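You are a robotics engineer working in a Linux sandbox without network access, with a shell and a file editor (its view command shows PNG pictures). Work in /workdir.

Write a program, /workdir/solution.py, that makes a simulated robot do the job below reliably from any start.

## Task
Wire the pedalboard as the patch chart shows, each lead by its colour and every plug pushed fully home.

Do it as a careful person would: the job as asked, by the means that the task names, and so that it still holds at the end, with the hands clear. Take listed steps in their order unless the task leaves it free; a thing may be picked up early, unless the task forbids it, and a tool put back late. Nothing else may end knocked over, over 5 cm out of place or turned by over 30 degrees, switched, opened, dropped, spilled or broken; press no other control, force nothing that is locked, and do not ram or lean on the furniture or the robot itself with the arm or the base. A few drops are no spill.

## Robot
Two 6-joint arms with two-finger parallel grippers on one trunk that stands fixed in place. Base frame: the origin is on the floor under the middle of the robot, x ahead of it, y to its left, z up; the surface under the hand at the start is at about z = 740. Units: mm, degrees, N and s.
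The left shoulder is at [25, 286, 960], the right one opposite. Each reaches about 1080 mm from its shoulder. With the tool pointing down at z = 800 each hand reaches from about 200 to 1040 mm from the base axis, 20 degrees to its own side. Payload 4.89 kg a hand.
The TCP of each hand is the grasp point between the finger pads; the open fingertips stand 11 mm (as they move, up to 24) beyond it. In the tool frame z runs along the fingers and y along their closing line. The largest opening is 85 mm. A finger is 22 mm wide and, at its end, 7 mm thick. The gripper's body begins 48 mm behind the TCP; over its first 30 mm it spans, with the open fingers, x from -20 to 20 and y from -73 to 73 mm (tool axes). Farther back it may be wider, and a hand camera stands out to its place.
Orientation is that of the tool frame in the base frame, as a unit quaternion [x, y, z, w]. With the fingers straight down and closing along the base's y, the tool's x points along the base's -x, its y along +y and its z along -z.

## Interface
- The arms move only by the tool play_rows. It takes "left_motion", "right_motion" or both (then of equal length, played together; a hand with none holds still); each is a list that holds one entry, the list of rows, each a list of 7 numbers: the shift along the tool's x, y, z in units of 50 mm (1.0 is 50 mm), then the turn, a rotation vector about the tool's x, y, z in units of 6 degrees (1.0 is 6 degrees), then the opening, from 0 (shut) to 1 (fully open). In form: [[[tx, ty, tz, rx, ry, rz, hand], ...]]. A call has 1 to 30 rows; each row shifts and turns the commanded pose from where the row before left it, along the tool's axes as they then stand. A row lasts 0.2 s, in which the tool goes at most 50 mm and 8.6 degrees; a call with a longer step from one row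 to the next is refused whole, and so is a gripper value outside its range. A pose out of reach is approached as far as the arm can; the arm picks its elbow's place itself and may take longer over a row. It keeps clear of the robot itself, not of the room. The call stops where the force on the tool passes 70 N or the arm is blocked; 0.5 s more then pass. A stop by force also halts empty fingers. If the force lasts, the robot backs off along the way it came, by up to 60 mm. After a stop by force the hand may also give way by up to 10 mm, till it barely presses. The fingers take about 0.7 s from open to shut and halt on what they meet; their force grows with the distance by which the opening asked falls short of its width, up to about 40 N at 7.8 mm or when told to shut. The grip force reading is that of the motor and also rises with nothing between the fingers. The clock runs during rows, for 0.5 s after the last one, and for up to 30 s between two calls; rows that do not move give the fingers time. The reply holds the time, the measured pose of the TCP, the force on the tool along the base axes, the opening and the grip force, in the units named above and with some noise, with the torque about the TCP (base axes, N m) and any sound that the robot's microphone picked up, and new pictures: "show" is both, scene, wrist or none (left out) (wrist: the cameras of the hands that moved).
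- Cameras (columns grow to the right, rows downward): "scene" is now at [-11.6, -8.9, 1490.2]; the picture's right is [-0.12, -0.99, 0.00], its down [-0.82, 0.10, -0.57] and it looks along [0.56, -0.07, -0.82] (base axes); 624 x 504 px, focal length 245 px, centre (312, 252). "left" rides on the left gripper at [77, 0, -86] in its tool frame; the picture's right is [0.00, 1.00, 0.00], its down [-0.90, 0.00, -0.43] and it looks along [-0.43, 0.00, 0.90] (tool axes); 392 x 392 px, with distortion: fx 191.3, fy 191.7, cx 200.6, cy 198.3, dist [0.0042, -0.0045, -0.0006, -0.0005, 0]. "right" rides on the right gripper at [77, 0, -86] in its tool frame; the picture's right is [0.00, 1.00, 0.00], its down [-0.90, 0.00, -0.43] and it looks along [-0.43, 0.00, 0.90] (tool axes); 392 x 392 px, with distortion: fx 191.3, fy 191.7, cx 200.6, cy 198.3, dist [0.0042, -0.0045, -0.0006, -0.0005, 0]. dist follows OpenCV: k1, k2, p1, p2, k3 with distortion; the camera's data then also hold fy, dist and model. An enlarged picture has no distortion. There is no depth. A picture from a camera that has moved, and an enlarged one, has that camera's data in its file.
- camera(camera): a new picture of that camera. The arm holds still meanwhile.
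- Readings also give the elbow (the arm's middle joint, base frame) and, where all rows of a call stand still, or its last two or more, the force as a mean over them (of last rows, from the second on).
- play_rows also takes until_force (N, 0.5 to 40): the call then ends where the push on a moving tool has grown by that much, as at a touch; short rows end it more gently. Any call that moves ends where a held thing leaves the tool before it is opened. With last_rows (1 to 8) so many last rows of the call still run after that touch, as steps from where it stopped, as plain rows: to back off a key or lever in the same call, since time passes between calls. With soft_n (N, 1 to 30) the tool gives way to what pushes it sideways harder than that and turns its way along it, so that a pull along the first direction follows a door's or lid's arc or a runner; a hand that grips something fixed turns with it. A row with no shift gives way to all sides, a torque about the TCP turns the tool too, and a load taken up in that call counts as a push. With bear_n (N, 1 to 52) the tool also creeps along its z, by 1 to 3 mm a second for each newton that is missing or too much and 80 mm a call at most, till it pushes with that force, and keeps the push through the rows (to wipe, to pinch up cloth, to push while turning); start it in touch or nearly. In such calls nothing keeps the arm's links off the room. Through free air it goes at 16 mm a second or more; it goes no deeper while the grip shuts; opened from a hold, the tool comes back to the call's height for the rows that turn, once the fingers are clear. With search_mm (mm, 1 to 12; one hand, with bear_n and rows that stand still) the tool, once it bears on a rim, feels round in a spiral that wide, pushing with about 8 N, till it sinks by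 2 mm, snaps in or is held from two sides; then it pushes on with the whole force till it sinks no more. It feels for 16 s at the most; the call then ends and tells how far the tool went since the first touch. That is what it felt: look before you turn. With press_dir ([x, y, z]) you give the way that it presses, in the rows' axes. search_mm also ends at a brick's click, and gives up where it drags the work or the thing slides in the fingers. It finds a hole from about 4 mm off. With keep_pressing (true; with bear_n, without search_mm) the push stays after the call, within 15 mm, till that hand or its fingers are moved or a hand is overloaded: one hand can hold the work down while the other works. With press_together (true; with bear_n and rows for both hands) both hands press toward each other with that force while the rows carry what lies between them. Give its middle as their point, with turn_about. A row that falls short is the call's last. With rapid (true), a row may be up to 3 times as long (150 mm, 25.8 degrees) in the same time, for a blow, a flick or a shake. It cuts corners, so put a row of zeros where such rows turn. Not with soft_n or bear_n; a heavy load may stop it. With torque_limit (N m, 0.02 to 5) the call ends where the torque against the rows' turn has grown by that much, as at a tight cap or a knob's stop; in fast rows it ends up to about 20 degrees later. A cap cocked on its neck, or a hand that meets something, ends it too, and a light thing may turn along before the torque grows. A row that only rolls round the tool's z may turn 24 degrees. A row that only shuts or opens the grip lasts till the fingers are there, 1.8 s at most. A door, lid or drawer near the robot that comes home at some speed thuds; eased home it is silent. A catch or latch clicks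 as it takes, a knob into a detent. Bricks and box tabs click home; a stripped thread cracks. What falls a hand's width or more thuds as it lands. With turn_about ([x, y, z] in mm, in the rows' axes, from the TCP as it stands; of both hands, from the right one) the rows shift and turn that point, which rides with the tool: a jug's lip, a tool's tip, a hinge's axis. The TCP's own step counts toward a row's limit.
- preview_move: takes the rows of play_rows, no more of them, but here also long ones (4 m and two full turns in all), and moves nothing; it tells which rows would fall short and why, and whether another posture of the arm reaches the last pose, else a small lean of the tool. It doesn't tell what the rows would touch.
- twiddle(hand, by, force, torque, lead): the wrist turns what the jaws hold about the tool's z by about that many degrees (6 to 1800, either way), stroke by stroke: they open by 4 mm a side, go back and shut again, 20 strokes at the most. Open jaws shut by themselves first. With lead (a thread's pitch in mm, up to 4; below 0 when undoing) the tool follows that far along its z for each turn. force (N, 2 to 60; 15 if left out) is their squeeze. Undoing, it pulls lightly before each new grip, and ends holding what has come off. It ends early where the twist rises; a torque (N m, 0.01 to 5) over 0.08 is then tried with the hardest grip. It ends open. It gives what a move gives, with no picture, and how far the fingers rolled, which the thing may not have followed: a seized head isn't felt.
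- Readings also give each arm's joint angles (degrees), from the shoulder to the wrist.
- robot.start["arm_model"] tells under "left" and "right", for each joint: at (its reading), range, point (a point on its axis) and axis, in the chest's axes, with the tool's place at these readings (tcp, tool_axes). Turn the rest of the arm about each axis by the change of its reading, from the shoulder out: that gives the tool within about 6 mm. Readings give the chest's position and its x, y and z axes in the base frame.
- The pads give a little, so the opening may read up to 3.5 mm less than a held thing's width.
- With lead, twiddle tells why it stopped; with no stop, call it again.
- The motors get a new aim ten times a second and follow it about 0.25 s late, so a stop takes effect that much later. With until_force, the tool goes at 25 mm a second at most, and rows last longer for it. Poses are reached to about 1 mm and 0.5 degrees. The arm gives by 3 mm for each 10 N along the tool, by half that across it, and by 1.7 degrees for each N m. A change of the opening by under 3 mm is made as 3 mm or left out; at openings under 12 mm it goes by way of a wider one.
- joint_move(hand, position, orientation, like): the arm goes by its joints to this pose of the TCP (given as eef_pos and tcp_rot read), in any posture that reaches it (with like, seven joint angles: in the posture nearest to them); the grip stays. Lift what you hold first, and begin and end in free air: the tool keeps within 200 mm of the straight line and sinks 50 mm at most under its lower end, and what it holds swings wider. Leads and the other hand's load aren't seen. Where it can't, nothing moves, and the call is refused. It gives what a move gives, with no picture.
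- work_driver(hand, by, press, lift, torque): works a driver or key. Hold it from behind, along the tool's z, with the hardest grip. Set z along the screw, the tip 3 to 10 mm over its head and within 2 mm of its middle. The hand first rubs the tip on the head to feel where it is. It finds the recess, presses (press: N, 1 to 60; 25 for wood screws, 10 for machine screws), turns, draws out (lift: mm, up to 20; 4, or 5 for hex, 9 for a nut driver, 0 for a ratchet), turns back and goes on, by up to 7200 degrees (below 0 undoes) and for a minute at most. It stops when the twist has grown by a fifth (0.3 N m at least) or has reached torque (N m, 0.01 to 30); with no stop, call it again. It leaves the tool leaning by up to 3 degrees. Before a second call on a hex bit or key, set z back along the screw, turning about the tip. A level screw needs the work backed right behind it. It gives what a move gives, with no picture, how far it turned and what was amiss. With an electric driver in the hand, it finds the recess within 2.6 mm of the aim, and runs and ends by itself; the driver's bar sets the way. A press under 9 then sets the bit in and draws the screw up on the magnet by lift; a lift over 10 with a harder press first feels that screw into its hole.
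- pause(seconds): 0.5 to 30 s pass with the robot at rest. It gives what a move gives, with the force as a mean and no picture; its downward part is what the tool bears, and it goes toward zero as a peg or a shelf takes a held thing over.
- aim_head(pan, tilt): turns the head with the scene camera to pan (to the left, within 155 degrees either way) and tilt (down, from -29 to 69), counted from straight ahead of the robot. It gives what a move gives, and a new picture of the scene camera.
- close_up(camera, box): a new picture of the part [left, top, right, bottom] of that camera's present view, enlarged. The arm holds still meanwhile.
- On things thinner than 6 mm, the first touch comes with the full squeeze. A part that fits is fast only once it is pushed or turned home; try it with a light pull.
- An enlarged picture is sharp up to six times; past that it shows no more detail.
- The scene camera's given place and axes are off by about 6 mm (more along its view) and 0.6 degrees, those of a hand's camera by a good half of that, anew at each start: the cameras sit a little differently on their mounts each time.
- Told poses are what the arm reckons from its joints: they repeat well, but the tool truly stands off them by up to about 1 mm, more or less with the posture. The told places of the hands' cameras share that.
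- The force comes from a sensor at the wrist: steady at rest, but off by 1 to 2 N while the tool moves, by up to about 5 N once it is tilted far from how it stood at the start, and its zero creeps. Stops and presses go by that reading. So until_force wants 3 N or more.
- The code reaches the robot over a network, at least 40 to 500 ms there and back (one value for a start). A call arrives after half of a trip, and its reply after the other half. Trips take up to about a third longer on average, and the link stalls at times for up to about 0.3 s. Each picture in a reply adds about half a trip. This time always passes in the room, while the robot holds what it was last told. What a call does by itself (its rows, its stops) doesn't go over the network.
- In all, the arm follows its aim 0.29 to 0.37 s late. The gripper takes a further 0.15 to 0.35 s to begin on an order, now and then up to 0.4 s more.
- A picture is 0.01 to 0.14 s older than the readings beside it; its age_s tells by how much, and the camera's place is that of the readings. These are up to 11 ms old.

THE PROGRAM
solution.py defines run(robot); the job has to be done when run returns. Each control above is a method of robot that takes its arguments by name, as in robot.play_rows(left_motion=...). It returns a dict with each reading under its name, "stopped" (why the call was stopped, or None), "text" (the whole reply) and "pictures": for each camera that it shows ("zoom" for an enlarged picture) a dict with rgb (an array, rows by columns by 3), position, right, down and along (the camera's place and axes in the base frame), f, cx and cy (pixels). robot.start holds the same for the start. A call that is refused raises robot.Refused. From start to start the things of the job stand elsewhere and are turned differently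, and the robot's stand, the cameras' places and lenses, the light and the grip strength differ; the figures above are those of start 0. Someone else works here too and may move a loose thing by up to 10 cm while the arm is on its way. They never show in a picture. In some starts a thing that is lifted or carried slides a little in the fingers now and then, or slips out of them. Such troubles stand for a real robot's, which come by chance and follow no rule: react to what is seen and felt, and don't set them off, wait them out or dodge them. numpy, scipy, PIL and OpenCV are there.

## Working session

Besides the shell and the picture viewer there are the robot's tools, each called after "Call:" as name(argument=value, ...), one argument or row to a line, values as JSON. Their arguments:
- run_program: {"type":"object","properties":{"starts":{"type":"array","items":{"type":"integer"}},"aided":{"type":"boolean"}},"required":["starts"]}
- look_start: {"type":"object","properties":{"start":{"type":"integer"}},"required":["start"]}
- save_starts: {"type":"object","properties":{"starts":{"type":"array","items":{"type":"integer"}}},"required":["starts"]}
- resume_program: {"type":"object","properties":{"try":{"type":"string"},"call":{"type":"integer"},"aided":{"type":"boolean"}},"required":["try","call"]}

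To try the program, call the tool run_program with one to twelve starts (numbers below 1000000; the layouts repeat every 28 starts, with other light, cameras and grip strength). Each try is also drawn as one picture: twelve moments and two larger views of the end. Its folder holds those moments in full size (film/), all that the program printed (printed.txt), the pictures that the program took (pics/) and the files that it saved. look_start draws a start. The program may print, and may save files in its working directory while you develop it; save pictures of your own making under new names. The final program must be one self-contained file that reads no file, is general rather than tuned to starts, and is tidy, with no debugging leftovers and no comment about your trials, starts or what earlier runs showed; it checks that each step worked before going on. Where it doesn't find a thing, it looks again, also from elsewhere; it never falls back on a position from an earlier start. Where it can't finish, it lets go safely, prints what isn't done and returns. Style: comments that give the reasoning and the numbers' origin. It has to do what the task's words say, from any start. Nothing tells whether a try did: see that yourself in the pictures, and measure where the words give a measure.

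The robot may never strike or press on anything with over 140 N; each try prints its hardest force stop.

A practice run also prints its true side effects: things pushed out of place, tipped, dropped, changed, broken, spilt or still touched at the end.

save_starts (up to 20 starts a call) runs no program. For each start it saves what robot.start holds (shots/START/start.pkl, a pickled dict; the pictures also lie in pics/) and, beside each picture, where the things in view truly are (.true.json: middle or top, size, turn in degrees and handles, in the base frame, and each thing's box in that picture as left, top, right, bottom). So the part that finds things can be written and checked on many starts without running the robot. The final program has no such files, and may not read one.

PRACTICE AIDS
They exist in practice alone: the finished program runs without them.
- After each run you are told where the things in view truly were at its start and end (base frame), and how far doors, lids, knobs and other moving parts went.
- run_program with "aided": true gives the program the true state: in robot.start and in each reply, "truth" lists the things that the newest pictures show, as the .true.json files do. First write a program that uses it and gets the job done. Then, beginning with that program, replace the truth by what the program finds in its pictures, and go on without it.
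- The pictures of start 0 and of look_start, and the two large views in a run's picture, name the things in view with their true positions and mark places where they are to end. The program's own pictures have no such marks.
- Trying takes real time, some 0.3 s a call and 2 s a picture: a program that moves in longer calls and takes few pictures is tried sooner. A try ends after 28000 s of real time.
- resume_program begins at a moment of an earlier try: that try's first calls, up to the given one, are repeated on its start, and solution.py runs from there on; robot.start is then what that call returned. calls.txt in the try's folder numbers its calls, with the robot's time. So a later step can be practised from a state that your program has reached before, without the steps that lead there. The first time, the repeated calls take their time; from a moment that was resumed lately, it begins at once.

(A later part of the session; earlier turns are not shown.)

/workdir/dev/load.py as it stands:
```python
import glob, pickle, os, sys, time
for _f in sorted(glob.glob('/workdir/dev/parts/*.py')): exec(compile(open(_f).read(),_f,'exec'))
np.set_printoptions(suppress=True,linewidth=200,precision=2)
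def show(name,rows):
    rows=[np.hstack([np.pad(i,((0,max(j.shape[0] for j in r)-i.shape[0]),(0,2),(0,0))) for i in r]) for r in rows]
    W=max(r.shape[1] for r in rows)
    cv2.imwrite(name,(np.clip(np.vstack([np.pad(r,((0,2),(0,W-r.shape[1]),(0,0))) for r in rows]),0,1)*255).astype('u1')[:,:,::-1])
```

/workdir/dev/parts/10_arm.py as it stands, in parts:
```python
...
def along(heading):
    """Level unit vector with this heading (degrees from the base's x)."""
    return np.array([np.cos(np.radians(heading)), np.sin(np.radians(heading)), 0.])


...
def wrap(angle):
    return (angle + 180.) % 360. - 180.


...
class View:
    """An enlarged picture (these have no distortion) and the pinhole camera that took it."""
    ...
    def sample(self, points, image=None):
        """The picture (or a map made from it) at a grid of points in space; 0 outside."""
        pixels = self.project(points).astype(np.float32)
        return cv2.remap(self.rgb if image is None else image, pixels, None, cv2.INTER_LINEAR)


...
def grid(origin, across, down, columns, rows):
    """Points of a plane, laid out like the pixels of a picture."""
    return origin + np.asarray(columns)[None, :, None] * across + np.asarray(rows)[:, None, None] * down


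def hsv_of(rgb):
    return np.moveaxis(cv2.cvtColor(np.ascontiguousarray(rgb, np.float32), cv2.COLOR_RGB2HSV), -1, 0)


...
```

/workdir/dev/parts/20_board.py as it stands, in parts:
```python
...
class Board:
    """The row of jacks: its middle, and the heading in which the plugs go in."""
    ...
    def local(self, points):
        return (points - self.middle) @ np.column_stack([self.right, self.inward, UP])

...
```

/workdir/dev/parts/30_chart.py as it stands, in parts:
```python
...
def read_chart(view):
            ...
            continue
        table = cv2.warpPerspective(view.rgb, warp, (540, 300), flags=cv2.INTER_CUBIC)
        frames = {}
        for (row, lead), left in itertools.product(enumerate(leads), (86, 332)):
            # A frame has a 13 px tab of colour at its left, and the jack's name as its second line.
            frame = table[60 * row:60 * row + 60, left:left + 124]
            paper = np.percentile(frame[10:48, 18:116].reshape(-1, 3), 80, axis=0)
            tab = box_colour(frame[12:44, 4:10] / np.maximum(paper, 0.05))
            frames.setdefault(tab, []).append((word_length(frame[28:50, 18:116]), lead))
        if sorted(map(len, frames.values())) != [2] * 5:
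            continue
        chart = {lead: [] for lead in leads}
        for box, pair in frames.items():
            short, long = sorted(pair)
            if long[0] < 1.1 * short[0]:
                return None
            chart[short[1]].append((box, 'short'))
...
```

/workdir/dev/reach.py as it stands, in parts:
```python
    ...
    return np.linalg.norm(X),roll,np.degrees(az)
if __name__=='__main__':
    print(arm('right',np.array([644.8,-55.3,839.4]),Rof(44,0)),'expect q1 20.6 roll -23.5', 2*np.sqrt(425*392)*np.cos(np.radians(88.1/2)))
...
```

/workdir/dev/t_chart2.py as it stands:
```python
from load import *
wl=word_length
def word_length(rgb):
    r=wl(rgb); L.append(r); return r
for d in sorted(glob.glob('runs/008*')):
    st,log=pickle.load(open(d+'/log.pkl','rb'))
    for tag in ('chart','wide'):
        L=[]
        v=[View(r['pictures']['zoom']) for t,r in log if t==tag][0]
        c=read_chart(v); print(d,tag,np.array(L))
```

```bash
cd /workdir/dev; sed -i 's/^from load import \*/exec(open("load.py").read())/' t_chart2.py; python t_chart2.py
```

```text
runs/008_start12 chart [3.17 1.   2.44 1.   2.44 1.06 2.44 1.06 2.44 4.83]
runs/008_start12 wide [3.28 0.95 2.44 0.95 2.59 1.   2.44 1.   2.44 5.  ]
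runs/008_start15 chart [3.22 1.   2.44 1.   2.44 0.95 2.44 0.86 2.44 4.83]
runs/008_start15 wide [3.22 0.95 2.65 0.95 2.2  0.91 2.5  0.95 2.5  4.79]
runs/008_start16 chart [3.17 0.95 2.44 1.05 2.44 1.   2.44 0.9  2.44 4.83]
runs/008_start16 wide []
runs/008_start18 chart [3.17 1.19 2.39 1.   2.44 0.95 2.44 0.9  2.44 4.89]
runs/008_start18 wide []
runs/008_start22 chart [3.   1.   2.44 1.33 2.44 0.95 2.44 0.86 2.59 4.89]
runs/008_start22 wide [3.11 1.94 2.5  4.11 2.44 3.9  2.5  1.86 2.5  4.79]
runs/008_start6 chart [3.22 1.   2.44 1.   2.44 1.   2.44 0.9  2.44 4.83]
runs/008_start6 wide [3.28 0.95 2.44 0.95 2.5  1.05 2.5  1.09 2.59 4.84]
runs/008_start8 chart [3.17 1.   2.44 0.95 2.44 0.95 2.44 0.9  2.44 4.89]
runs/008_start8 wide [3.22 0.91 2.65 0.91 2.59 0.95 2.53 1.   2.44 5.  ]
runs/008_start9 chart [3.17 1.19 2.44 1.27 2.44 0.95 2.44 0.9  2.44 4.83]
runs/008_start9 wide [3.22 0.91 2.44 0.91 2.44 0.95 2.5  1.1  2.44 5.  ]
```

```bash
cd /workdir/dev; sed -i 's/frame\[28:50, 18:116\]/frame[30:50, 18:116]/' parts/30_chart.py; python t_chart2.py | grep -v '\[\]'; cat > t_ortho.py <<'E'
exec(open("load.py").read())
out=[]
for d in sorted(glob.glob('runs/008*')):
    st,log=pickle.load(open(d+'/log.pkl','rb'))
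    mid,hd,m=pickle.load(open(f'cal_{d.split("/")[1]}.pkl','rb')); b=Board(mid,hd)
    v=[View(r['pictures']['zoom'],m) for t,r in log if t=='survey'][0]
    print(v.rgb.shape,v.f)
    out.append(v.sample(grid(b.at(0,0,-37),b.right,-b.inward,np.arange(-400,400,1.),np.arange(-60,360,1.))))
show('t.png',[out[i:i+2] for i in range(0,len(out),2)])
E
python t_ortho.py
```

```text
runs/008_start12 chart [3.17 1.19 2.44 1.19 2.44 1.   2.44 1.19 2.44 4.83]
runs/008_start12 wide [3.28 1.05 2.44 1.05 2.44 1.17 2.44 1.05 2.44 5.  ]
runs/008_start15 chart [3.22 1.12 2.44 1.12 2.44 1.12 2.44 1.   2.59 4.83]
runs/008_start15 wide [3.22 1.05 2.59 1.05 4.53 1.   2.5  1.05 2.5  4.74]
runs/008_start16 chart [3.17 1.06 2.44 1.   2.44 1.19 2.44 1.   2.44 4.83]
runs/008_start18 chart [3.17 1.19 2.39 1.06 2.39 1.12 2.44 1.   2.44 4.89]
runs/008_start22 chart [3.17 1.11 2.44 1.05 2.44 1.05 2.44 0.95 2.59 4.89]
runs/008_start22 wide [3.28 1.22 2.65 1.47 2.44 1.16 2.5  1.05 2.65 5.06]
runs/008_start6 chart [3.22 1.06 2.44 1.19 2.44 1.06 2.44 1.   2.44 4.83]
runs/008_start6 wide [3.28 1.05 2.44 1.05 2.5  1.05 2.5  1.2  2.59 4.74]
runs/008_start8 chart [3.17 1.12 2.44 0.95 2.44 1.12 2.44 1.06 2.44 4.89]
runs/008_start8 wide [3.22 1.   2.65 1.   2.59 1.05 2.53 1.05 2.44 5.  ]
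runs/008_start9 chart [3.17 1.19 2.44 1.19 2.44 1.   2.44 1.   2.44 4.83]
runs/008_start9 wide [3.22 1.   2.44 1.11 2.44 1.11 2.5  1.1  2.44 5.11]
(392, 392, 3) 188.9
(392, 392, 3) 188.9
(392, 392, 3) 188.9
(392, 392, 3) 188.9
(392, 392, 3) 188.9
(392, 392, 3) 188.9
(392, 392, 3) 188.9
(392, 392, 3) 188.9
```

View /workdir/dev/t.png

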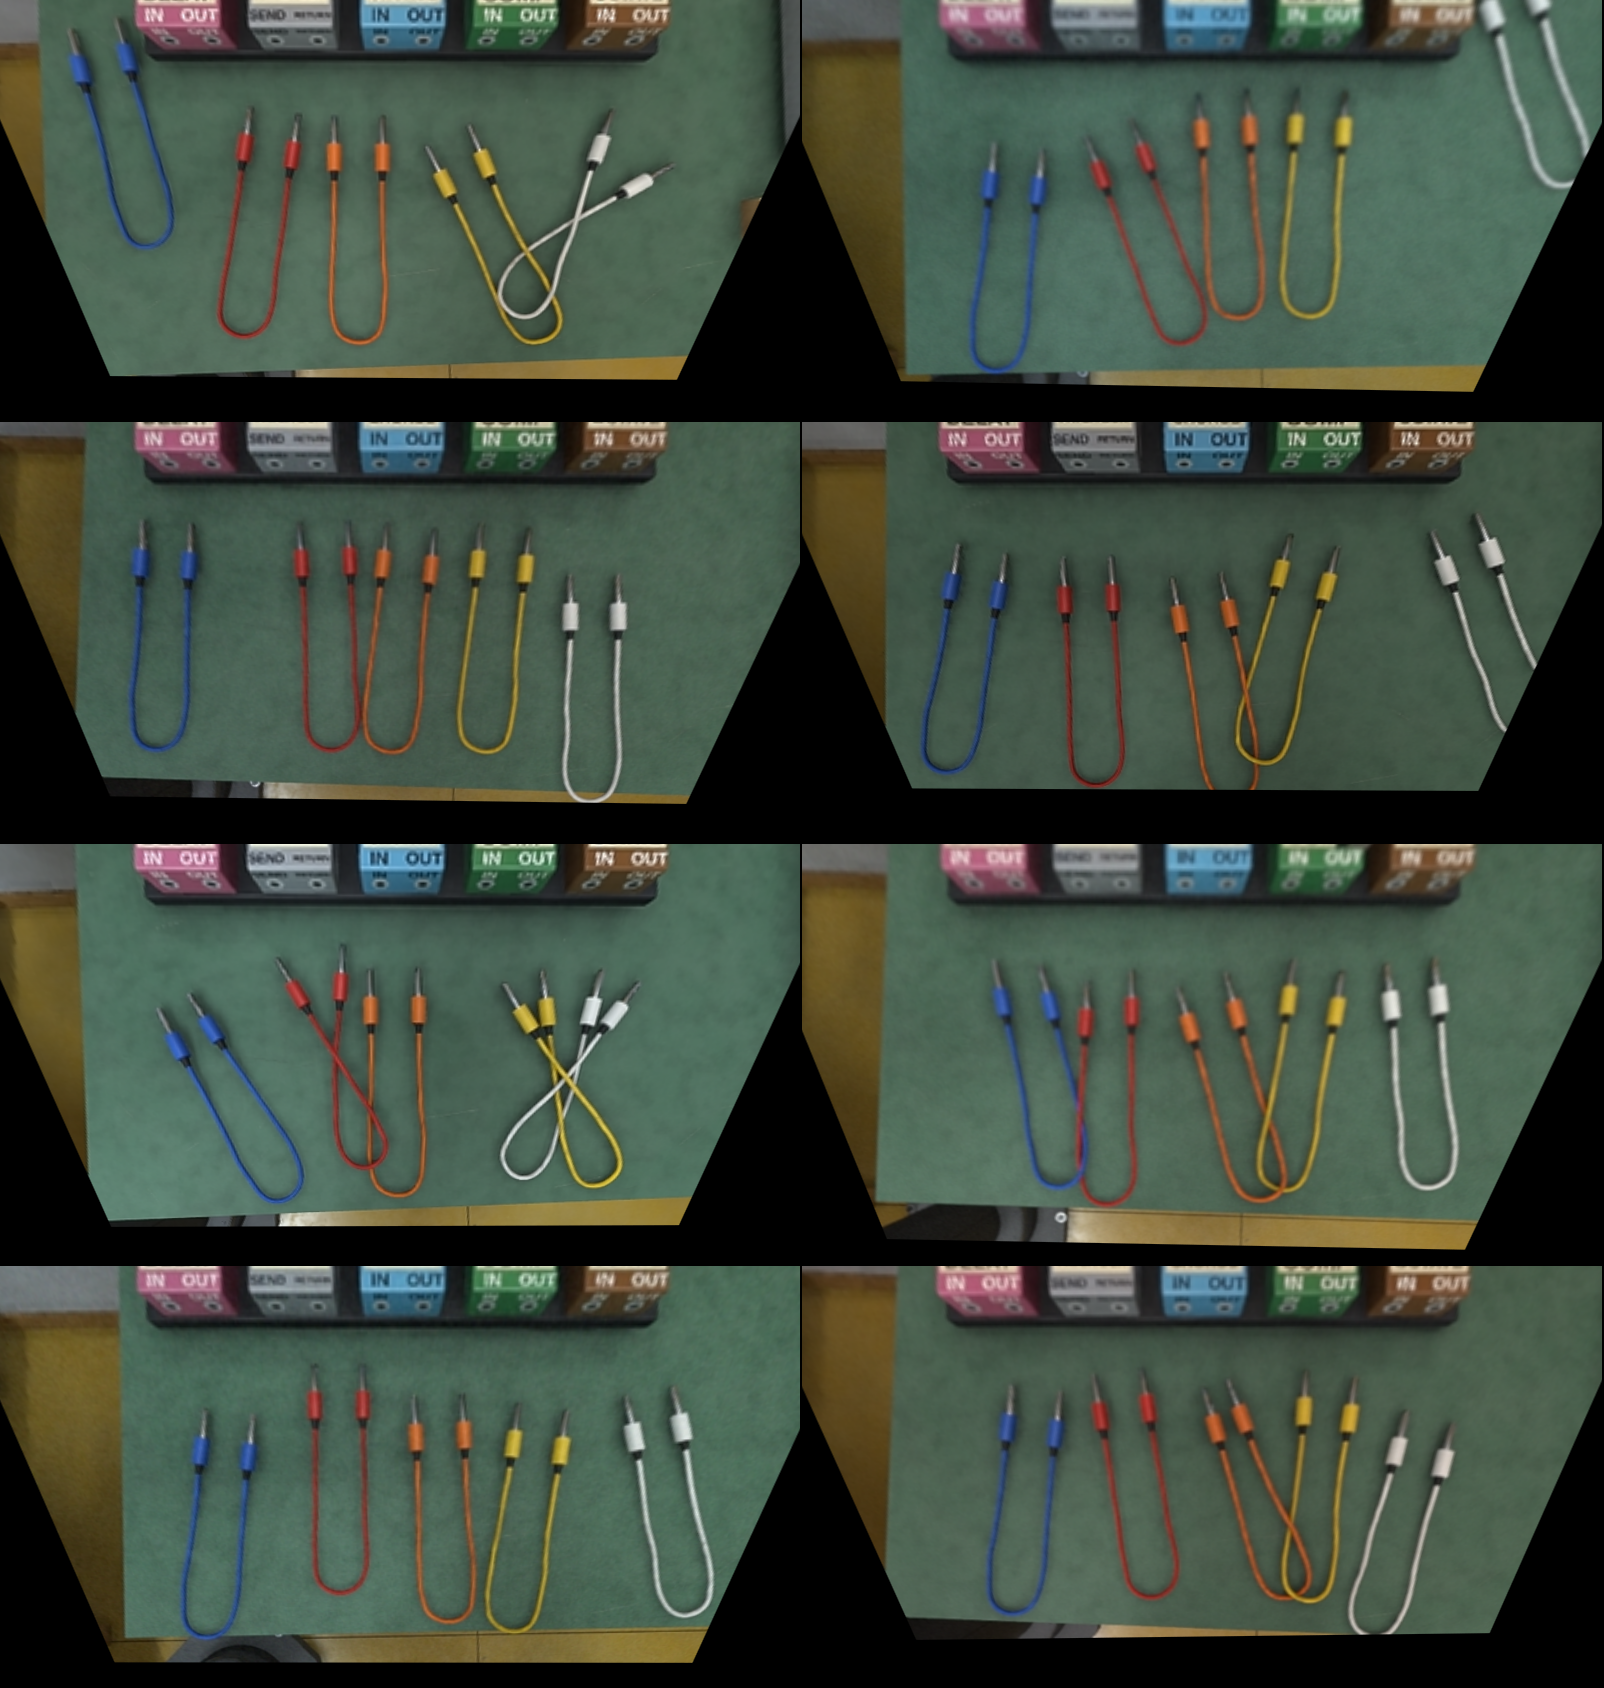

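```bash
cd /workdir/dev; ls runs/006_start0/*.pkl runs/007_start0/*.pkl; cat > t.py <<'E'
exec(open("load.py").read())
out=[]
for n in ('g0','g1','g2','g3','i3','i27','i35','e'):
    pic,r=pickle.load(open(f'runs/006_start0/{n}.pkl','rb'))
    out.append(pic['rgb']/255.); print(n,pic['f'],pic['cx'],pic['cy'],r['right_eef_pos'],r['right_finger_gap'])
show('t.png',[out[:4],out[4:]])
st,log=pickle.load(open('runs/008_start6/log.pkl','rb'))
for t in log[-4][1]['truth']: print(t)
E
python t.py
```

```text
runs/006_start0/e.pkl
runs/006_start0/g0.pkl
runs/006_start0/g1.pkl
runs/006_start0/g2.pkl
runs/006_start0/g3.pkl
runs/006_start0/i27.pkl
runs/006_start0/i3.pkl
runs/006_start0/i35.pkl
runs/007_start0/end.pkl
runs/007_start0/v0.pkl
runs/007_start0/v1.pkl
runs/007_start0/v2.pkl
runs/007_start0/v3.pkl
runs/007_start0/v4.pkl
runs/007_start0/v5.pkl
runs/007_start0/v6.pkl
runs/007_start0/v7.pkl
runs/007_start0/v8.pkl
runs/007_start0/v9.pkl
g0 535.1 197.3 -60.5 [660.3, -21.3, 765.1] 34.4
g1 535.1 197.3 -60.5 [660.3, -21.3, 765.1] 14.0
g2 535.1 197.3 -60.5 [683.7, 10.1, 801.2] 13.6
g3 1135.3 199.1 -365.0 [683.7, 10.1, 801.2] 13.6
i3 535.1 197.3 -60.5 [692.1, 19.3, 801.5] 13.6
i27 535.1 197.3 -60.5 [707.8, 34.5, 801.6] 13.6
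i35 535.1 197.3 -60.5 [711.5, 38.3, 801.8] 13.6
e 382.6 204.9 116.4 [690.5, 16.7, 850.5] 29.2
{'name': 'red patch lead', 'centre': [544.0, -99.0, 744.0], 'corners': [[584.0, -23.0, 748.0], [481.0, -137.0, 742.0], [510.0, -162.0, 742.0], [625.0, -47.0, 747.0]], 'top_z': 748.0}
{'name': 'red patch plug', 'centre': [606.0, -1.0, 747.0], 'size': [14.0, 14.0, 66.0], 'yaw': -46.0, 'tilt': 88, 'foot_top_z': [739.0, 755.0]}
{'name': 'red patch plug', 'centre': [647.0, -25.0, 747.0], 'size': [14.0, 14.0, 66.0], 'yaw': -44.0, 'tilt': 90, 'foot_top_z': [740.0, 754.0]}
{'name': 'yellow patch lead', 'centre': [689.0, -217.0, 744.0], 'corners': [[622.0, -242.0, 745.0], [642.0, -273.0, 742.0], [772.0, -184.0, 747.0], [746.0, -144.0, 747.0]], 'top_z': 747.0}
{'name': 'yellow patch plug', 'centre': [769.0, -124.0, 747.0], 'size': [14.0, 14.0, 66.0], 'yaw': -50.0, 'tilt': 90, 'foot_top_z': [739.0, 755.0]}
{'name': 'yellow patch plug', 'centre': [797.0, -165.0, 747.0], 'size': [14.0, 14.0, 66.0], 'yaw': -52.0, 'tilt': 90, 'foot_top_z': [739.0, 755.0]}
{'name': 'blue patch lead', 'centre': [512.0, -48.0, 744.0], 'corners': [[542.0, 45.0, 747.0], [459.0, -95.0, 745.0], [489.0, -116.0, 748.0], [575.0, 9.0, 747.0]], 'top_z': 748.0}
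{'name': 'blue patch plug', 'centre': [558.0, 71.0, 747.0], 'size': [14.0, 14.0, 66.0], 'yaw': -32.0, 'tilt': 90, 'foot_top_z': [739.0, 755.0]}
{'name': 'blue patch plug', 'centre': [589.0, 36.0, 747.0], 'size': [14.0, 14.0, 66.0], 'yaw': -29.0, 'tilt': 90, 'foot_top_z': [740.0, 754.0]}
{'name': 'white patch lead', 'centre': [788.0, -306.0, 743.0], 'corners': [[821.0, -221.0, 747.0], [731.0, -351.0, 742.0], [761.0, -372.0, 742.0], [860.0, -249.0, 747.0]], 'top_z': 747.0}
{'name': 'white patch plug', 'centre': [839.0, -196.0, 747.0], 'size': [14.0, 14.0, 66.0], 'yaw': -36.0, 'tilt': 90, 'foot_top_z': [740.0, 754.0]}
{'name': 'white patch plug', 'centre': [878.0, -224.0, 747.0], 'size': [14.0, 14.0, 66.0], 'yaw': -36.0, 'tilt': 90, 'foot_top_z': [740.0, 754.0]}
{'name': 'orange patch lead', 'centre': [645.0, -191.0, 744.0], 'corners': [[662.0, -102.0, 747.0], [597.0, -245.0, 744.0], [630.0, -262.0, 747.0], [706.0, -124.0, 747.0]], 'top_z': 747.0}
{'name': 'orange patch plug', 'centre': [676.0, -74.0, 747.0], 'size': [14.0, 14.0, 66.0], 'yaw': -27.0, 'tilt': 90, 'foot_top_z': [739.0, 755.0]}
{'name': 'orange patch plug', 'centre': [720.0, -96.0, 747.0], 'size': [14.0, 14.0, 66.0], 'yaw': -27.0, 'tilt': 90, 'foot_top_z': [739.0, 755.0]}
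{'name': 'pedalboard', 'centre': [814.0, 51.0, 780.0], 'size': [490.0, 150.0, 80.0], 'yaw': -43.0, 'tilt': 0, 'foot_top_z': [740.0, 820.0]}
```

View /workdir/dev/t.png

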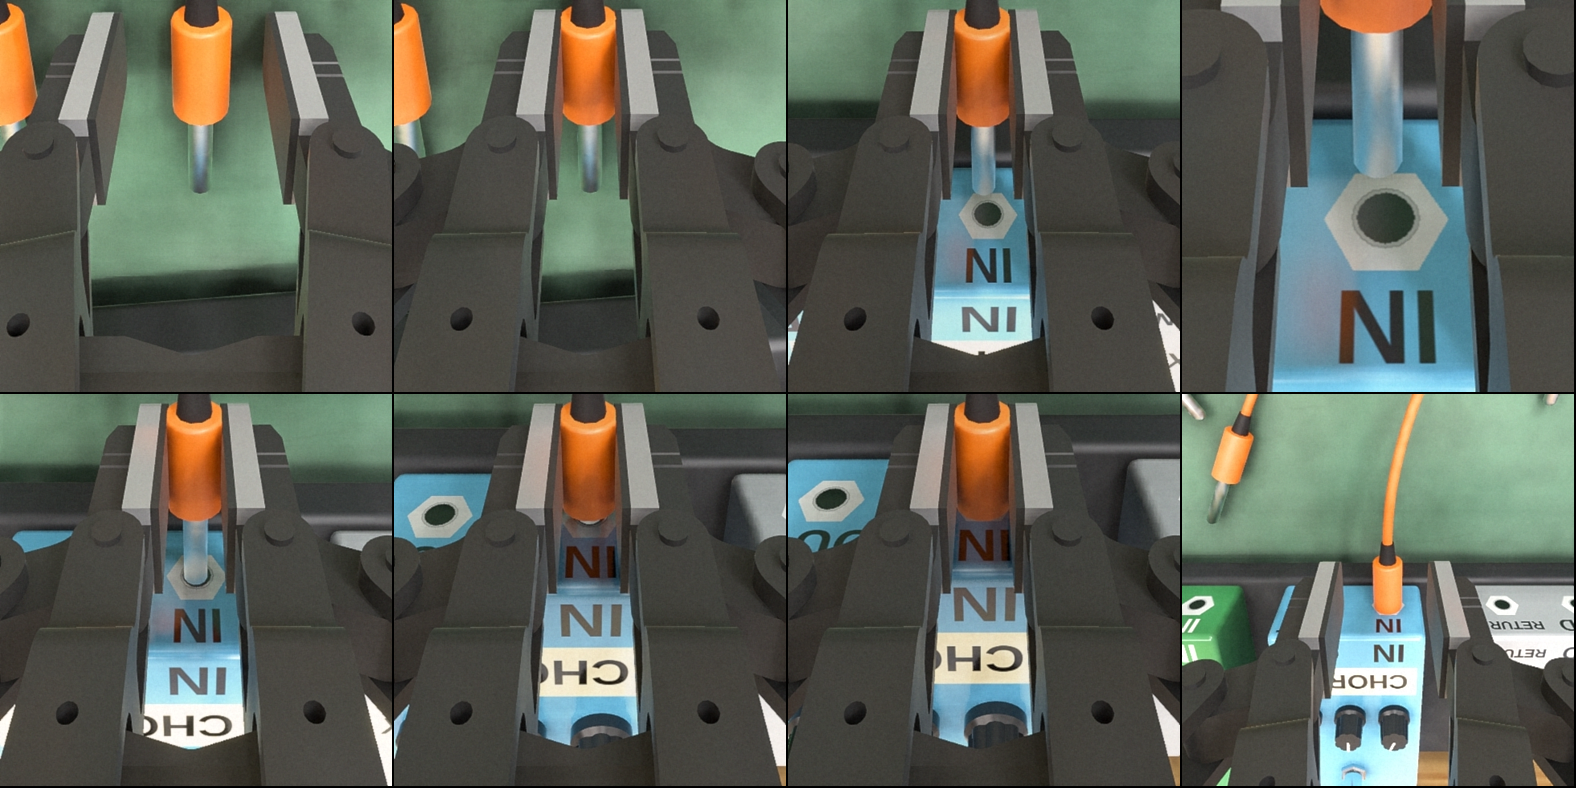

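```bash
cd /workdir/dev; cat > parts/40_leads.py <<'E'


# ---------------------------------------------------------------- the leads

class Plug:
    """A plug on the mat: the middle of its barrel, and the heading of its pin."""

    # From the barrel's middle: the barrel is 26 x 14 mm, the pin ends 42 ahead, the boot 24 behind.
    RADIUS, SHOULDER, TIP, BOOT = 7., 13., 42., -24.

    def __init__(self, colour, middle, heading, score=1.):
        self.colour, self.middle, self.heading, self.score = colour, middle, heading, score

    def at(self, ahead, left=0.):
        return self.middle + np.multiply.outer(ahead, along(self.heading)) \
            + np.multiply.outer(left, along(self.heading + 90.))


def patch(aheads, lefts):
    """Points (ahead, left) that fill a rectangle."""
    return np.array(list(itertools.product(aheads, lefts)), float)


def paint_masks(rgb, mat_value):
    """Where each lead's colour is. Hue and saturation don't change with shading."""
    hue, saturation, value = hsv_of(rgb)
    misses = np.abs(wrap(hue - np.array(list(LEAD_HUES.values()))[:, None, None]))
    vivid = (saturation > 0.45) & (misses.min(axis=0) < 17.) & (value > 0.5 * mat_value)
    masks = {colour: vivid & (misses.argmin(axis=0) == k) for k, colour in enumerate(LEAD_HUES)}
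    masks['white'] = (saturation < 0.2) & (value > 1.35 * mat_value)
    return masks


class TopView:
    """A picture of the mat, redrawn from above at 1 mm a pixel at the height of a lying plug."""

    def __init__(self, view, board, middle, half_width, half_depth):
        self.view, self.board = view, board
        middle = np.r_[middle[:2], board.middle[2] - Board.JACK_HEIGHT + Plug.RADIUS]
        self.points = grid(middle, board.right, -board.inward,
                           np.arange(-half_width, half_width), np.arange(-half_depth, half_depth))
        self.rgb = view.sample(self.points)
        self.seen = view.sample(self.points, np.ones(view.rgb.shape[:2], np.float32)) > 0.99
        hue, saturation, value = hsv_of(self.rgb)
        # The mat is green. Its brightness, smoothed over 40 mm, is the measure for light and dark.
        green = self.seen & (hue > 85.) & (hue < 185.) & (saturation > 0.1) & (saturation < 0.5)
        weight = green.astype(np.float32) + 1e-3
        typical = np.median(value[green]) if green.any() else 0.4
        mat_value = cv2.blur(np.where(green, value, typical).astype(np.float32) * weight, (81, 81)) \
            / cv2.blur(weight, (81, 81))
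        self.paint = {colour: mask & self.seen for colour, mask in paint_masks(self.rgb, mat_value).items()}
        self.dark = np.clip(2. * (0.85 - value / mat_value), 0., 1.) * self.seen
        self.mat = green & (value > 0.5 * mat_value) & (value < 1.35 * mat_value)

    def pixels(self, points):
        return (points - self.points[0, 0]) @ np.column_stack([self.board.right, -self.board.inward])

    def sample(self, image, points):
        pixels = self.pixels(points).astype(np.float32)
        found = cv2.remap(image.astype(np.float32), pixels.reshape(-1, pixels.shape[-2], 2), None, cv2.INTER_LINEAR)
        return found.reshape(pixels.shape[:-1])

    def plugs(self, colour):
        """The plugs of this colour, best first: a thick patch of paint with a black boot and the
        cable at one end. Other leads may hide some of it."""
        paint = cv2.GaussianBlur(self.paint[colour].astype(np.float32), (0, 0), 0.8)
        others = np.any([mask for name, mask in self.paint.items() if name != colour], axis=0)
        parts = [(paint, patch(np.arange(-12., 13., 2.), np.arange(-6., 7., 2.)), 1.),
                 (others, patch(np.arange(-12., 13., 2.), np.arange(-6., 7., 2.)), 0.3),
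                 (paint, patch(np.arange(-12., 13., 3.), (-9., -8., 8., 9.)), -0.4),
                 (paint, patch((-16., -14.5, 14.5, 16.), np.arange(-6., 7., 2.)), -0.4),
                 (self.dark, patch(np.arange(-22., -14., 2.), (-2., 0., 2.)), 0.3),
                 (paint, patch(np.arange(-34., -25., 2.), (-1., 1.)), 0.15),
                 (paint, patch(np.arange(18., 40., 3.), (-1., 1.)), -0.3),
                 (self.mat, patch(np.arange(16., 40., 2.), (-2., 0., 2.)), -0.15)]

        def best_near(middle, heading, shifts, turns):
            poses = np.array(list(itertools.product(shifts, shifts, turns)))
            middles = middle + np.c_[poses[:, :2], np.zeros(len(poses))]
            ahead, left = (np.array([along(heading + turn + side) for turn in poses[:, 2]]) for side in (0., 90.))
            score = sum(weight * self.sample(image, middles[:, None] + spots[:, :1] * ahead[:, None]
                                             + spots[:, 1:] * left[:, None]).mean(axis=1)
                        for image, spots, weight in parts)
            k = score.argmax()
            return middles[k], heading + poses[k, 2], score[k]

        # A cable is 5 mm thick and fills little of a blur that a barrel fills.
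        thick = cv2.GaussianBlur(paint, (0, 0), 5.)
        found = []
        for row, column in np.argwhere((thick == cv2.dilate(thick, np.ones((11, 11)))) & (thick > 0.48)):
            middle, heading, _ = best_near(self.points[row, column], 0., (-6., -3., 0., 3., 6.), np.arange(0., 360., 15.))
            middle, heading, _ = best_near(middle, heading, np.arange(-3., 4.), np.arange(-9., 10., 3.))
            found.append(Plug(colour, *best_near(middle, heading, np.arange(-0.8, 0.9, 0.4), np.arange(-2., 3.))))
        plugs = []
        for plug in sorted(found, key=lambda plug: -plug.score):
            if plug.score > 0.5 and all(np.linalg.norm(plug.middle - other.middle) > 13. for other in plugs):
                plugs.append(plug)
        return plugs
E
cat > t_plugs.py <<'E'
exec(open("load.py").read())
out=[]
def draw(T,plugs):
    im=T.rgb.copy()
    for p in plugs:
        cv2.polylines(im,[np.int32(T.pixels(p.at(np.array([-13,13,13,42,13,13,-13.]),np.array([7,7,0,0,0,-7,-7.])))*16)],True,(1,0,1),1,cv2.LINE_8,4)
        cv2.putText(im,'%s%.2f'%(p.colour[0],p.score),tuple(np.int32(T.pixels(p.at(50.)))),0,.35,(1,1,1))
    return im
if __name__=='__main__':
  for d in sorted(glob.glob('runs/008*')):
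    st,log=pickle.load(open(d+'/log.pkl','rb'))
    mid,hd,m=pickle.load(open(f'cal_{d.split("/")[1]}.pkl','rb')); b=Board(mid,hd)
    for t,r in log:
        if t not in ('survey','over'): continue
        v=View(r['pictures']['zoom'],m); t0=time.time()
        T=TopView(v,b,b.at(0,-150),420,210) if t=='survey' else TopView(v,b,v.place,120,120)
        P=[p for c in T.paint for p in T.plugs(c)]
        E=[]
        for p in P:
            tr=[x for x in r['truth'] if x['name']==p.colour+' patch plug']
            x=min(tr,key=lambda x:np.linalg.norm(x['centre']-p.at(9.)),default=None)
            if x is None or np.linalg.norm(x['centre']-p.at(9.))>10: print('   false',p.colour,b.local(p.middle),round(p.score,2)); continue
            e=p.at(9.)-x['centre']; E.append([e@along(p.heading),e@along(p.heading+90),wrap(p.heading-x['yaw']-90),p.score])
        if E: print(d[-8:],t,len(E),np.mean(E,0),np.abs(E).max(0),round(np.min(E,0)[3],2),round(time.time()-t0,1))
        if t=='survey': out.append(draw(T,P))
  show('t.png',[out[i:i+2] for i in range(0,len(out),2)])
E
python t_plugs.py
```

```text
< truncated: earlier output is in /tmp/bash_jobs.1000/6975542b1890/stdout >
4  -37.  ] 0.77
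   false yellow [ 118.39 -123.4   -37.  ] 0.65
   false yellow [  74.95 -117.91  -37.  ] 0.65
   false yellow [ 157.35 -314.73  -37.  ] 0.64
   false yellow [-407.74    1.84  -37.  ] 0.61
   false yellow [-397.58   20.89  -37.  ] 0.6
   false yellow [-384.56   21.85  -37.  ] 0.59
   false yellow [ 220.45 -317.6   -37.  ] 0.58
   false yellow [-370.58   21.89  -37.  ] 0.57
   false yellow [-350.56   22.85  -37.  ] 0.55
   false yellow [-402.85  -10.56  -37.  ] 0.55
   false yellow [-387.3   -48.14  -37.  ] 0.54
   false yellow [-374.3   -79.14  -37.  ] 0.54
   false yellow [-361.3  -110.14  -37.  ] 0.54
   false yellow [-393.58  -32.85  -37.  ] 0.54
   false yellow [-380.58  -63.85  -37.  ] 0.54
   false yellow [-367.58  -94.85  -37.  ] 0.54
   false yellow [-337.41   19.5   -37.  ] 0.54
   false yellow [   2.83 -313.19  -37.  ] 0.52
   false yellow [  78.68 -314.62  -37.  ] 0.51
   false blue [-262.14 -117.25  -37.  ] 0.69
   false blue [-214.6  -120.06  -37.  ] 0.65
   false white [-121.85 -307.97  -37.  ] 0.93
   false white [-141.8    36.26  -37.  ] 0.71
   false white [ 30.35  53.98 -37.  ] 0.7
   false white [-136.7    53.88  -37.  ] 0.67
   false white [ 93.66  43.21 -37.  ] 0.65
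   false white [143.96  54.98 -37.  ] 0.63
   false white [-112.6    47.77  -37.  ] 0.57
   false white [129.66  42.31 -37.  ] 0.55
   false white [-249.25   49.74  -37.  ] 0.55
_start16 survey 10 [-0.28  1.67  0.1   1.05] [0.71 2.48 1.   1.15] 1.0 78.9
_start16 over 3 [-0.56  1.81 -0.33  1.25] [0.77 2.2  2.   1.26] 1.24 0.1
_start16 over 5 [-0.02  1.16 -0.4   1.23] [0.35 1.91 1.   1.25] 1.21 0.1
_start16 over 4 [-0.42  1.43  0.25  1.17] [0.98 1.58 1.   1.25] 1.12 0.1
   false red [-168.73   38.88  -37.  ] 0.65
   false orange [-406.84   24.58  -37.  ] 0.86
   false orange [-333.32   25.    -37.  ] 0.74
   false orange [186.3  35.7 -37. ] 0.72
   false orange [-393.07   23.58  -37.  ] 0.65
   false orange [  32.75 -167.33  -37.  ] 0.65
   false orange [ -18.4  -172.99  -37.  ] 0.64
   false orange [226.41  45.47 -37.  ] 0.63
   false orange [  42.13 -200.94  -37.  ] 0.55
   false yellow [ 114.83 -140.17  -37.  ] 0.7
   false yellow [  65.13 -126.4   -37.  ] 0.66
   false yellow [  40.12 -227.46  -37.  ] 0.56
   false yellow [-394.55    6.31  -37.  ] 0.56
   false yellow [-375.16    6.61  -37.  ] 0.55
   false yellow [-359.7    7.6  -37. ] 0.55
   false yellow [-345.57    6.73  -37.  ] 0.55
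   false yellow [-380.58  -63.28  -37.  ] 0.54
   false yellow [-361.58 -107.28  -37.  ] 0.54
   false yellow [-402.58  -12.28  -37.  ] 0.54
   false yellow [-396.29  -26.57  -37.  ] 0.54
   false yellow [-390.29  -40.57  -37.  ] 0.54
   false yellow [-374.29  -77.57  -37.  ] 0.54
   false yellow [-368.29  -91.57  -37.  ] 0.54
   false yellow [-355.29 -121.57  -37.  ] 0.54
   false blue [-254.6  -140.84  -37.  ] 0.63
   false white [-80.79  53.12 -37.  ] 0.78
   false white [-138.4    53.35  -37.  ] 0.76
   false white [ 34.41  56.32 -37.  ] 0.66
   false white [-128.03   17.88  -37.  ] 0.65
   false white [-100.33   18.75  -37.  ] 0.59
   false white [148.27  55.62 -37.  ] 0.58
   false white [-105.64   47.36  -37.  ] 0.56
_start18 survey 10 [-2.39 -0.65  1.    1.07] [3.72 1.76 3.   1.23] 0.94 72.6
   false white [-104.71   13.41  -37.  ] 0.64
_start18 over 3 [-2.65 -0.74  0.    1.28] [3.23 1.34 0.   1.28] 1.27 0.1
   false white [-81.25  13.03 -37.  ] 0.62
   false white [-114.92   14.16  -37.  ] 0.58
_start18 over 4 [-2.64 -0.57  0.    1.25] [3.2  1.97 1.   1.28] 1.18 0.1
   false orange [198.57  13.76 -37.  ] 0.63
   false orange [174.    13.19 -37.  ] 0.62
_start18 over 2 [-2.26 -0.98 -0.5   1.25] [2.36 1.17 1.   1.26] 1.25 0.1
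   false orange [184.47  34.37 -37.  ] 0.81
   false orange [222.74  42.86 -37.  ] 0.72
   false orange [-381.31    5.35  -37.  ] 0.68
   false orange [-402.44    3.04  -37.  ] 0.65
   false orange [-364.92    3.74  -37.  ] 0.64
   false orange [-351.65    5.05  -37.  ] 0.57
   false yellow [ 148.03 -143.95  -37.  ]
Still running in the background as job /tmp/bash_jobs.1000/6975542b1890 (pid 2191).
```

```bash
kill -- -$(cat /tmp/bash_jobs.1000/6975542b1890/pid) 2>/dev/null; grep -v false /tmp/bash_jobs.1000/6975542b1890/stdout; ls /workdir/dev/parts
```

```text
_start12 survey 10 [-0.79  0.58  0.6   1.08] [  1.72   1.21 179.     1.18] 0.87 2.0
_start12 over 3 [-1.32  1.19  0.33  1.24] [1.57 1.75 1.   1.26] 1.19 0.1
_start12 over 4 [-1.69  1.08  1.5   1.21] [2.16 1.17 6.   1.28] 1.05 0.1
_start12 over 3 [  -0.88    0.5  -119.67    1.17] [  1.2    1.61 180.     1.21] 1.15 0.1
_start15 survey 10 [-0.31 -1.16 -1.    0.93] [1.65 2.58 3.   1.08] 0.64 153.4
_start15 over 2 [-0.8   0.01  0.    1.24] [0.82 0.18 0.   1.25] 1.23 0.1
_start15 over 4 [ 0.38 -0.6  -0.25  1.22] [0.71 1.12 1.   1.24] 1.18 0.1
_start15 over 2 [ 0.27 -0.02  0.5   1.16] [0.59 0.04 1.   1.18] 1.14 0.1
_start16 survey 10 [-0.28  1.67  0.1   1.05] [0.71 2.48 1.   1.15] 1.0 78.9
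_start16 over 3 [-0.56  1.81 -0.33  1.25] [0.77 2.2  2.   1.26] 1.24 0.1
_start16 over 5 [-0.02  1.16 -0.4   1.23] [0.35 1.91 1.   1.25] 1.21 0.1
_start16 over 4 [-0.42  1.43  0.25  1.17] [0.98 1.58 1.   1.25] 1.12 0.1
_start18 survey 10 [-2.39 -0.65  1.    1.07] [3.72 1.76 3.   1.23] 0.94 72.6
_start18 over 3 [-2.65 -0.74  0.    1.28] [3.23 1.34 0.   1.28] 1.27 0.1
_start18 over 4 [-2.64 -0.57  0.    1.25] [3.2  1.97 1.   1.28] 1.18 0.1
_start18 over 2 [-2.26 -0.98 -0.5   1.25] [2.36 1.17 1.   1.26] 1.25 0.1
_start22 survey 10 [  0.54   0.78 -35.8    1.07] [  2.17   1.41 180.     1.18] 0.96 61.9
_start22 over 3 [-0.44  0.6  60.    1.22] [  0.48   0.73 179.     1.23] 1.21 0.1
_start22 over 4 [  0.31   0.92 -89.     1.23] [  1.17   1.03 179.     1.26] 1.19 0.1
_start22 over 4 [  0.24   0.85 -90.     1.16] [  0.64   2.33 180.     1.27] 1.02 0.2
8_start6 survey 10 [-1.42  1.39  0.1   0.98] [2.31 2.04 2.   1.12] 0.82 168.7
8_start6 over 3 [-1.43  0.91  0.33  1.22] [2.16 1.54 1.   1.23] 1.21 0.1
8_start6 over 4 [-1.4   1.52  0.    1.24] [2.   2.23 1.   1.27] 1.2 0.1
8_start6 over 4 [-1.07  1.2  -0.5   1.17] [1.72 1.95 1.   1.25] 1.11 0.1
8_start8 survey 10 [-1.45  0.25 -0.6   1.05] [2.4  1.01 2.   1.12] 0.95 190.4
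8_start8 over 3 [-0.92  1.29  0.    1.25] [1.42 1.91 0.   1.26] 1.24 0.1
8_start8 over 4 [-0.65  1.2   0.    1.23] [0.99 1.37 0.   1.24] 1.21 0.1
8_start8 over 3 [-0.86  1.31 -0.33  1.17] [1.14 1.64 1.   1.22] 1.11 0.1
8_start9 survey 10 [0.49 1.55 0.2  1.02] [1.88 3.64 2.   1.18] 0.87 106.7
8_start9 over 3 [ 0.37  1.3  -0.67  1.26] [0.6  1.47 1.   1.28] 1.23 0.1
8_start9 over 4 [0.64 1.2  0.25 1.24] [0.92 1.74 1.   1.26] 1.23 0.1
8_start9 over 4 [-0.39  1.84  0.5   1.17] [0.76 2.47 2.   1.26] 1.11 0.1
00_head.py
10_arm.py
20_board.py
30_chart.py
40_leads.py
```

```bash
cd /workdir/dev; df -h /workdir | tail -1; ls runs; grep -h -i -E "stop|touch|heard" runs/00[3-7]*/printed.txt | cut -c1-260 | head -30; python - <<'E'
import json,glob
for s in (0,12,15,22):
    for f in glob.glob(f'shots/{s}/pics/*scene.true.json'):
        d=json.load(open(f)); d=d if isinstance(d,list) else d.get('things',d)
        print(s,[(t['name'],t.get('centre'),t.get('size'),t.get('yaw')) for t in d if 'patch l' not in t['name'] and 'plug' not in t['name']])
E
```

```text
/dev/vda        252G  1.7G   80G   2% /
002_start1
004_start0
005_start0
006_start0
007_start0
008_start12
008_start15
008_start16
008_start18
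008_start22
008_start6
008_start8
008_start9
STOP stopped in row 1 (right hand): the force on the tool changed by as much as was asked; the commanded pose now lies on the row's line, as far along as the tool got
stopped in row 1 (right hand): the force on the tool changed by as much as was asked; the commanded pose now lies on the row's line, as far along as the tool got
STOP stopped in row 3 (right hand): the force on the tool changed by as much as was asked; the commanded pose now lies on the row's line, as far along as the tool got
right err [-0.2  0.6 17. ] [ 0.04 -0.11 -0.06] F [0.5, 0.6, 0.6] t 8.0 M [-0.05, 0.03, 0.01] gap 14.4 0.0 ["stopped in row 3 (right hand): the force on the tool changed by as much as was asked; the commanded pose now lies on the row's line, as far along as the
touch [701.5   1.2 772. ]
right err [-2.2 -1.5  0.1] [-0.17  0.42  0.41] F [-8.1, -4.9, 2.2] t 31.3 M [-0.06, 0.04, 0.05] gap 13.6 39.9 ['heard: snap']
STOP stopped in row 12 (right hand): the force on the tool changed by as much as was asked; the commanded pose now lies on the row's line, as far along as the tool got
right err [ 0.4 -0.2  9.7] [ 0.04 -0.11  0.05] F [0.1, 0.0, 1.0] t 12.9 M [0.01, 0.01, 0.0] gap 14.4 0.0 ["stopped in row 12 (right hand): the force on the tool changed by as much as was asked; the commanded pose now lies on the row's line, as far along as the
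touch [514.5 194.7 764.7]
right err [-4.3 -3.7  0.3] [-0.3   0.74  0.05] F [-16.2, -11.6, 4.6] t 33.6 M [-0.07, 0.06, 0.05] gap 13.6 40.5 ['heard: snap']
STOP stopped in row 3 (right hand): the held thing left the tool; the commanded pose is now the measured one
right err [-14.2 -13.1  -0.4] [0.06 0.15 0.05] F [0.0, 0.0, 0.8] t 53.3 M [0.0, -0.02, 0.01] gap 0.0 29.9 ['stopped in row 3 (right hand): the held thing left the tool; the commanded pose is now the measured one']
right err [-4.3 -3.5  0.7] [-0.11  0.57  0.16] F [-13.4, -12.3, 6.0] t 74.7 M [-0.01, 0.06, 0.06] gap 13.6 39.2 ['heard: snap']
right err [-3.  -2.5  0.4] [ 0.13  0.3  -0.21] F [-9.0, -6.3, 4.6] t 96.2 M [-0.06, 0.05, 0.07] gap 13.6 39.7 ['heard: snap']
right err [-3.2 -2.8 -0.2] [-0.07  0.47 -0.1 ] F [-8.7, -4.2, 4.4] t 117.2 M [-0.04, -0.01, 0.08] gap 13.6 39.7 ['heard: snap']
right err [-4.2 -3.5  0. ] [-0.28  0.38  0.05] F [-8.7, -9.0, 4.9] t 139.4 M [-0.1, 0.02, 0.01] gap 13.6 39.8 ['heard: snap']
STOP stopped in row 5 (right hand): the force on the tool passed its limit at 70 N (the readings are from after the stop); the commanded pose is now the measured one
right err [-29.1 -19.8  33.6] [-0.31  2.59  0.92] F [-13.4, 0.1, 6.0] t 158.8 M [0.04, 0.33, 0.13] gap 13.6 39.8 ['stops so far: 1, the hardest at 70 N', 'stopped in row 5 (right hand): the force on the tool passed its limit at 70 N (the readings are from afte
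STOP stopped in row 11 (right hand): the force on the tool passed its limit at 74 N (the readings are from after the stop); the commanded pose is now the measured one
right err [-35.  -26.1  33.3] [-0.91  4.7   0.97] F [-15.0, -0.8, 6.8] t 161.7 M [0.02, 0.52, 0.16] gap 13.6 39.9 ['stops so far: 2, the hardest at 74 N', 'stopped in row 11 (right hand): the force on the tool passed its limit at 74 N (the readings are from af
STOP stopped in row 9 (right hand): the force on the tool passed its limit at 76 N (the readings are from after the stop); the commanded pose is now the measured one
right err [-51.6 -43.   33.1] [-2.15  6.55  0.65] F [-14.0, -1.4, 5.5] t 163.9 M [-0.03, 0.27, 0.13] gap 13.6 39.8 ['stops so far: 3, the hardest at 76 N', 'stopped in row 9 (right hand): the force on the tool passed its limit at 76 N (the readings are from af
right err [-2.8 -2.4  0.6] [-0.05  0.72 -0.01] F [0.4, 0.1, 0.8] t 167.4 M [-0.03, 0.03, 0.02] gap 28.4 0.1 ['stops so far: 3, the hardest at 76 N']
right err [ 1.9  0.  -3.2] [-0.08 -0.78 -0.39] F [-0.4, 0.4, 0.8] t 168.6 M [-0.04, -0.07, 0.02] gap 28.4 0.1 ['stops so far: 3, the hardest at 76 N']
right err [ 0.8  1.  -5.7] [-0.06 -0.77 -0.31] F [0.2, 0.2, 0.9] t 170.6 M [0.0, 0.03, 0.03] gap 85.2 0.1 ['stops so far: 3, the hardest at 76 N']
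right err [5.7 4.6 8.6] [ 1.5  -2.02  0.08] F [1.2, 8.7, 30.1] t 173.6 M [0.65, -0.28, 0.03] gap 32.0 5.8 ['stops so far: 3, the hardest at 76 N']
STOP stopped in row 4 (right hand): the force on the tool passed its limit at 71 N (the readings are from after the stop); the commanded pose is now the measured one
right err [ 6.1 -0.4 29.1] [ 1.75 -2.03 -0.17] F [-5.5, -8.0, 0.7] t 175.0 M [-0.16, 0.1, -0.07] gap 32.4 0.0 ['stops so far: 4, the hardest at 76 N', 'stopped in row 4 (right hand): the force on the tool passed its limit at 71 N (the readings are from after t
STOP stopped in row 4 (right hand): the force on the tool passed its limit at 70 N (the readings are from after the stop); the commanded pose is now the measured one
right err [ 3.9  1.6 14.5] [ 0.54 -0.44  0.  ] F [-0.5, 0.1, 0.2] t 176.7 M [-0.06, -0.05, 0.02] gap 0.0 0.0 ['stops so far: 5, the hardest at 76 N', 'stopped in row 4 (right hand): the force on the tool passed its limit at 70 N (the readings are from after th
0 [('pedalboard', [788.0, 84.0, 780.0], [490.0, 150.0, 80.0], -46.0)]
12 [('pedalboard', [850.0, 86.0, 780.0], [490.0, 150.0, 80.0], -47.0)]
15 [('pointer knob', [883.0, -473.0, 748.0], [21.0, 30.0, 16.0], -15.0), ('power valve', [935.0, -423.0, 790.0], [32.0, 32.0, 86.0], -60.0)]
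22 [('pedalboard', [822.0, -30.0, 780.0], [490.0, 150.0, 80.0], -47.0)]
```

View /workdir/runs/008_start15/pics/005_zoom.png

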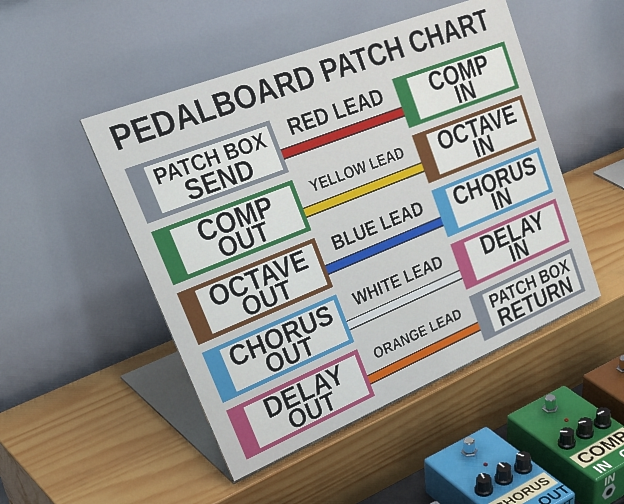

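```bash
cd /workdir/dev; python - <<'E'
exec(open("load.py").read())
import json
for s in range(28):
    T={}
    for f in glob.glob(f'shots/{s}/pics/*.true.json'):
        d=json.load(open(f)); d=d if isinstance(d,list) else d.get('things',d)
        for t in d: T[t['name'],tuple(t.get('centre',()))]=t
    B=[t for t in T.values() if t['name']=='pedalboard']
    if not B: print(s,'no board',[(t['name'],t['centre']) for t in T.values() if 'patch' not in t['name']]); continue
    b=Board(np.r_[B[0]['centre'][:2],784]-72*along(B[0]['yaw']+90),B[0]['yaw']+90)
    print(s,[(t['name'],b.local(np.array(t['centre'])).round().tolist(),t.get('size')) for t in T.values() if 'patch' not in t['name'] and t['name']!='pedalboard'])
out=[]
for d in sorted(glob.glob('runs/008*')):
    st,log=pickle.load(open(d+'/log.pkl','rb'))
    out.append(View(log[0][1]['pictures']['zoom']).rgb)
show('t.png',[out[:3],out[3:6]])
E
```

```text
0 []
1 []
2 no board []
3 []
4 []
5 no board []
6 no board [('pointer knob', [883.0, -473.0, 748.0])]
7 no board []
8 []
9 []
10 []
11 []
12 []
13 []
14 []
15 no board [('pointer knob', [883.0, -473.0, 748.0]), ('power valve', [935.0, -423.0, 790.0])]
16 []
17 []
18 no board []
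19 no board [('pointer knob', [883.0, -402.0, 748.0])]
20 no board []
21 []
22 []
23 no board []
24 []
25 no board []
26 no board [('power valve', [899.0, -388.0, 790.0])]
27 no board [('power valve', [935.0, -352.0, 790.0])]
```

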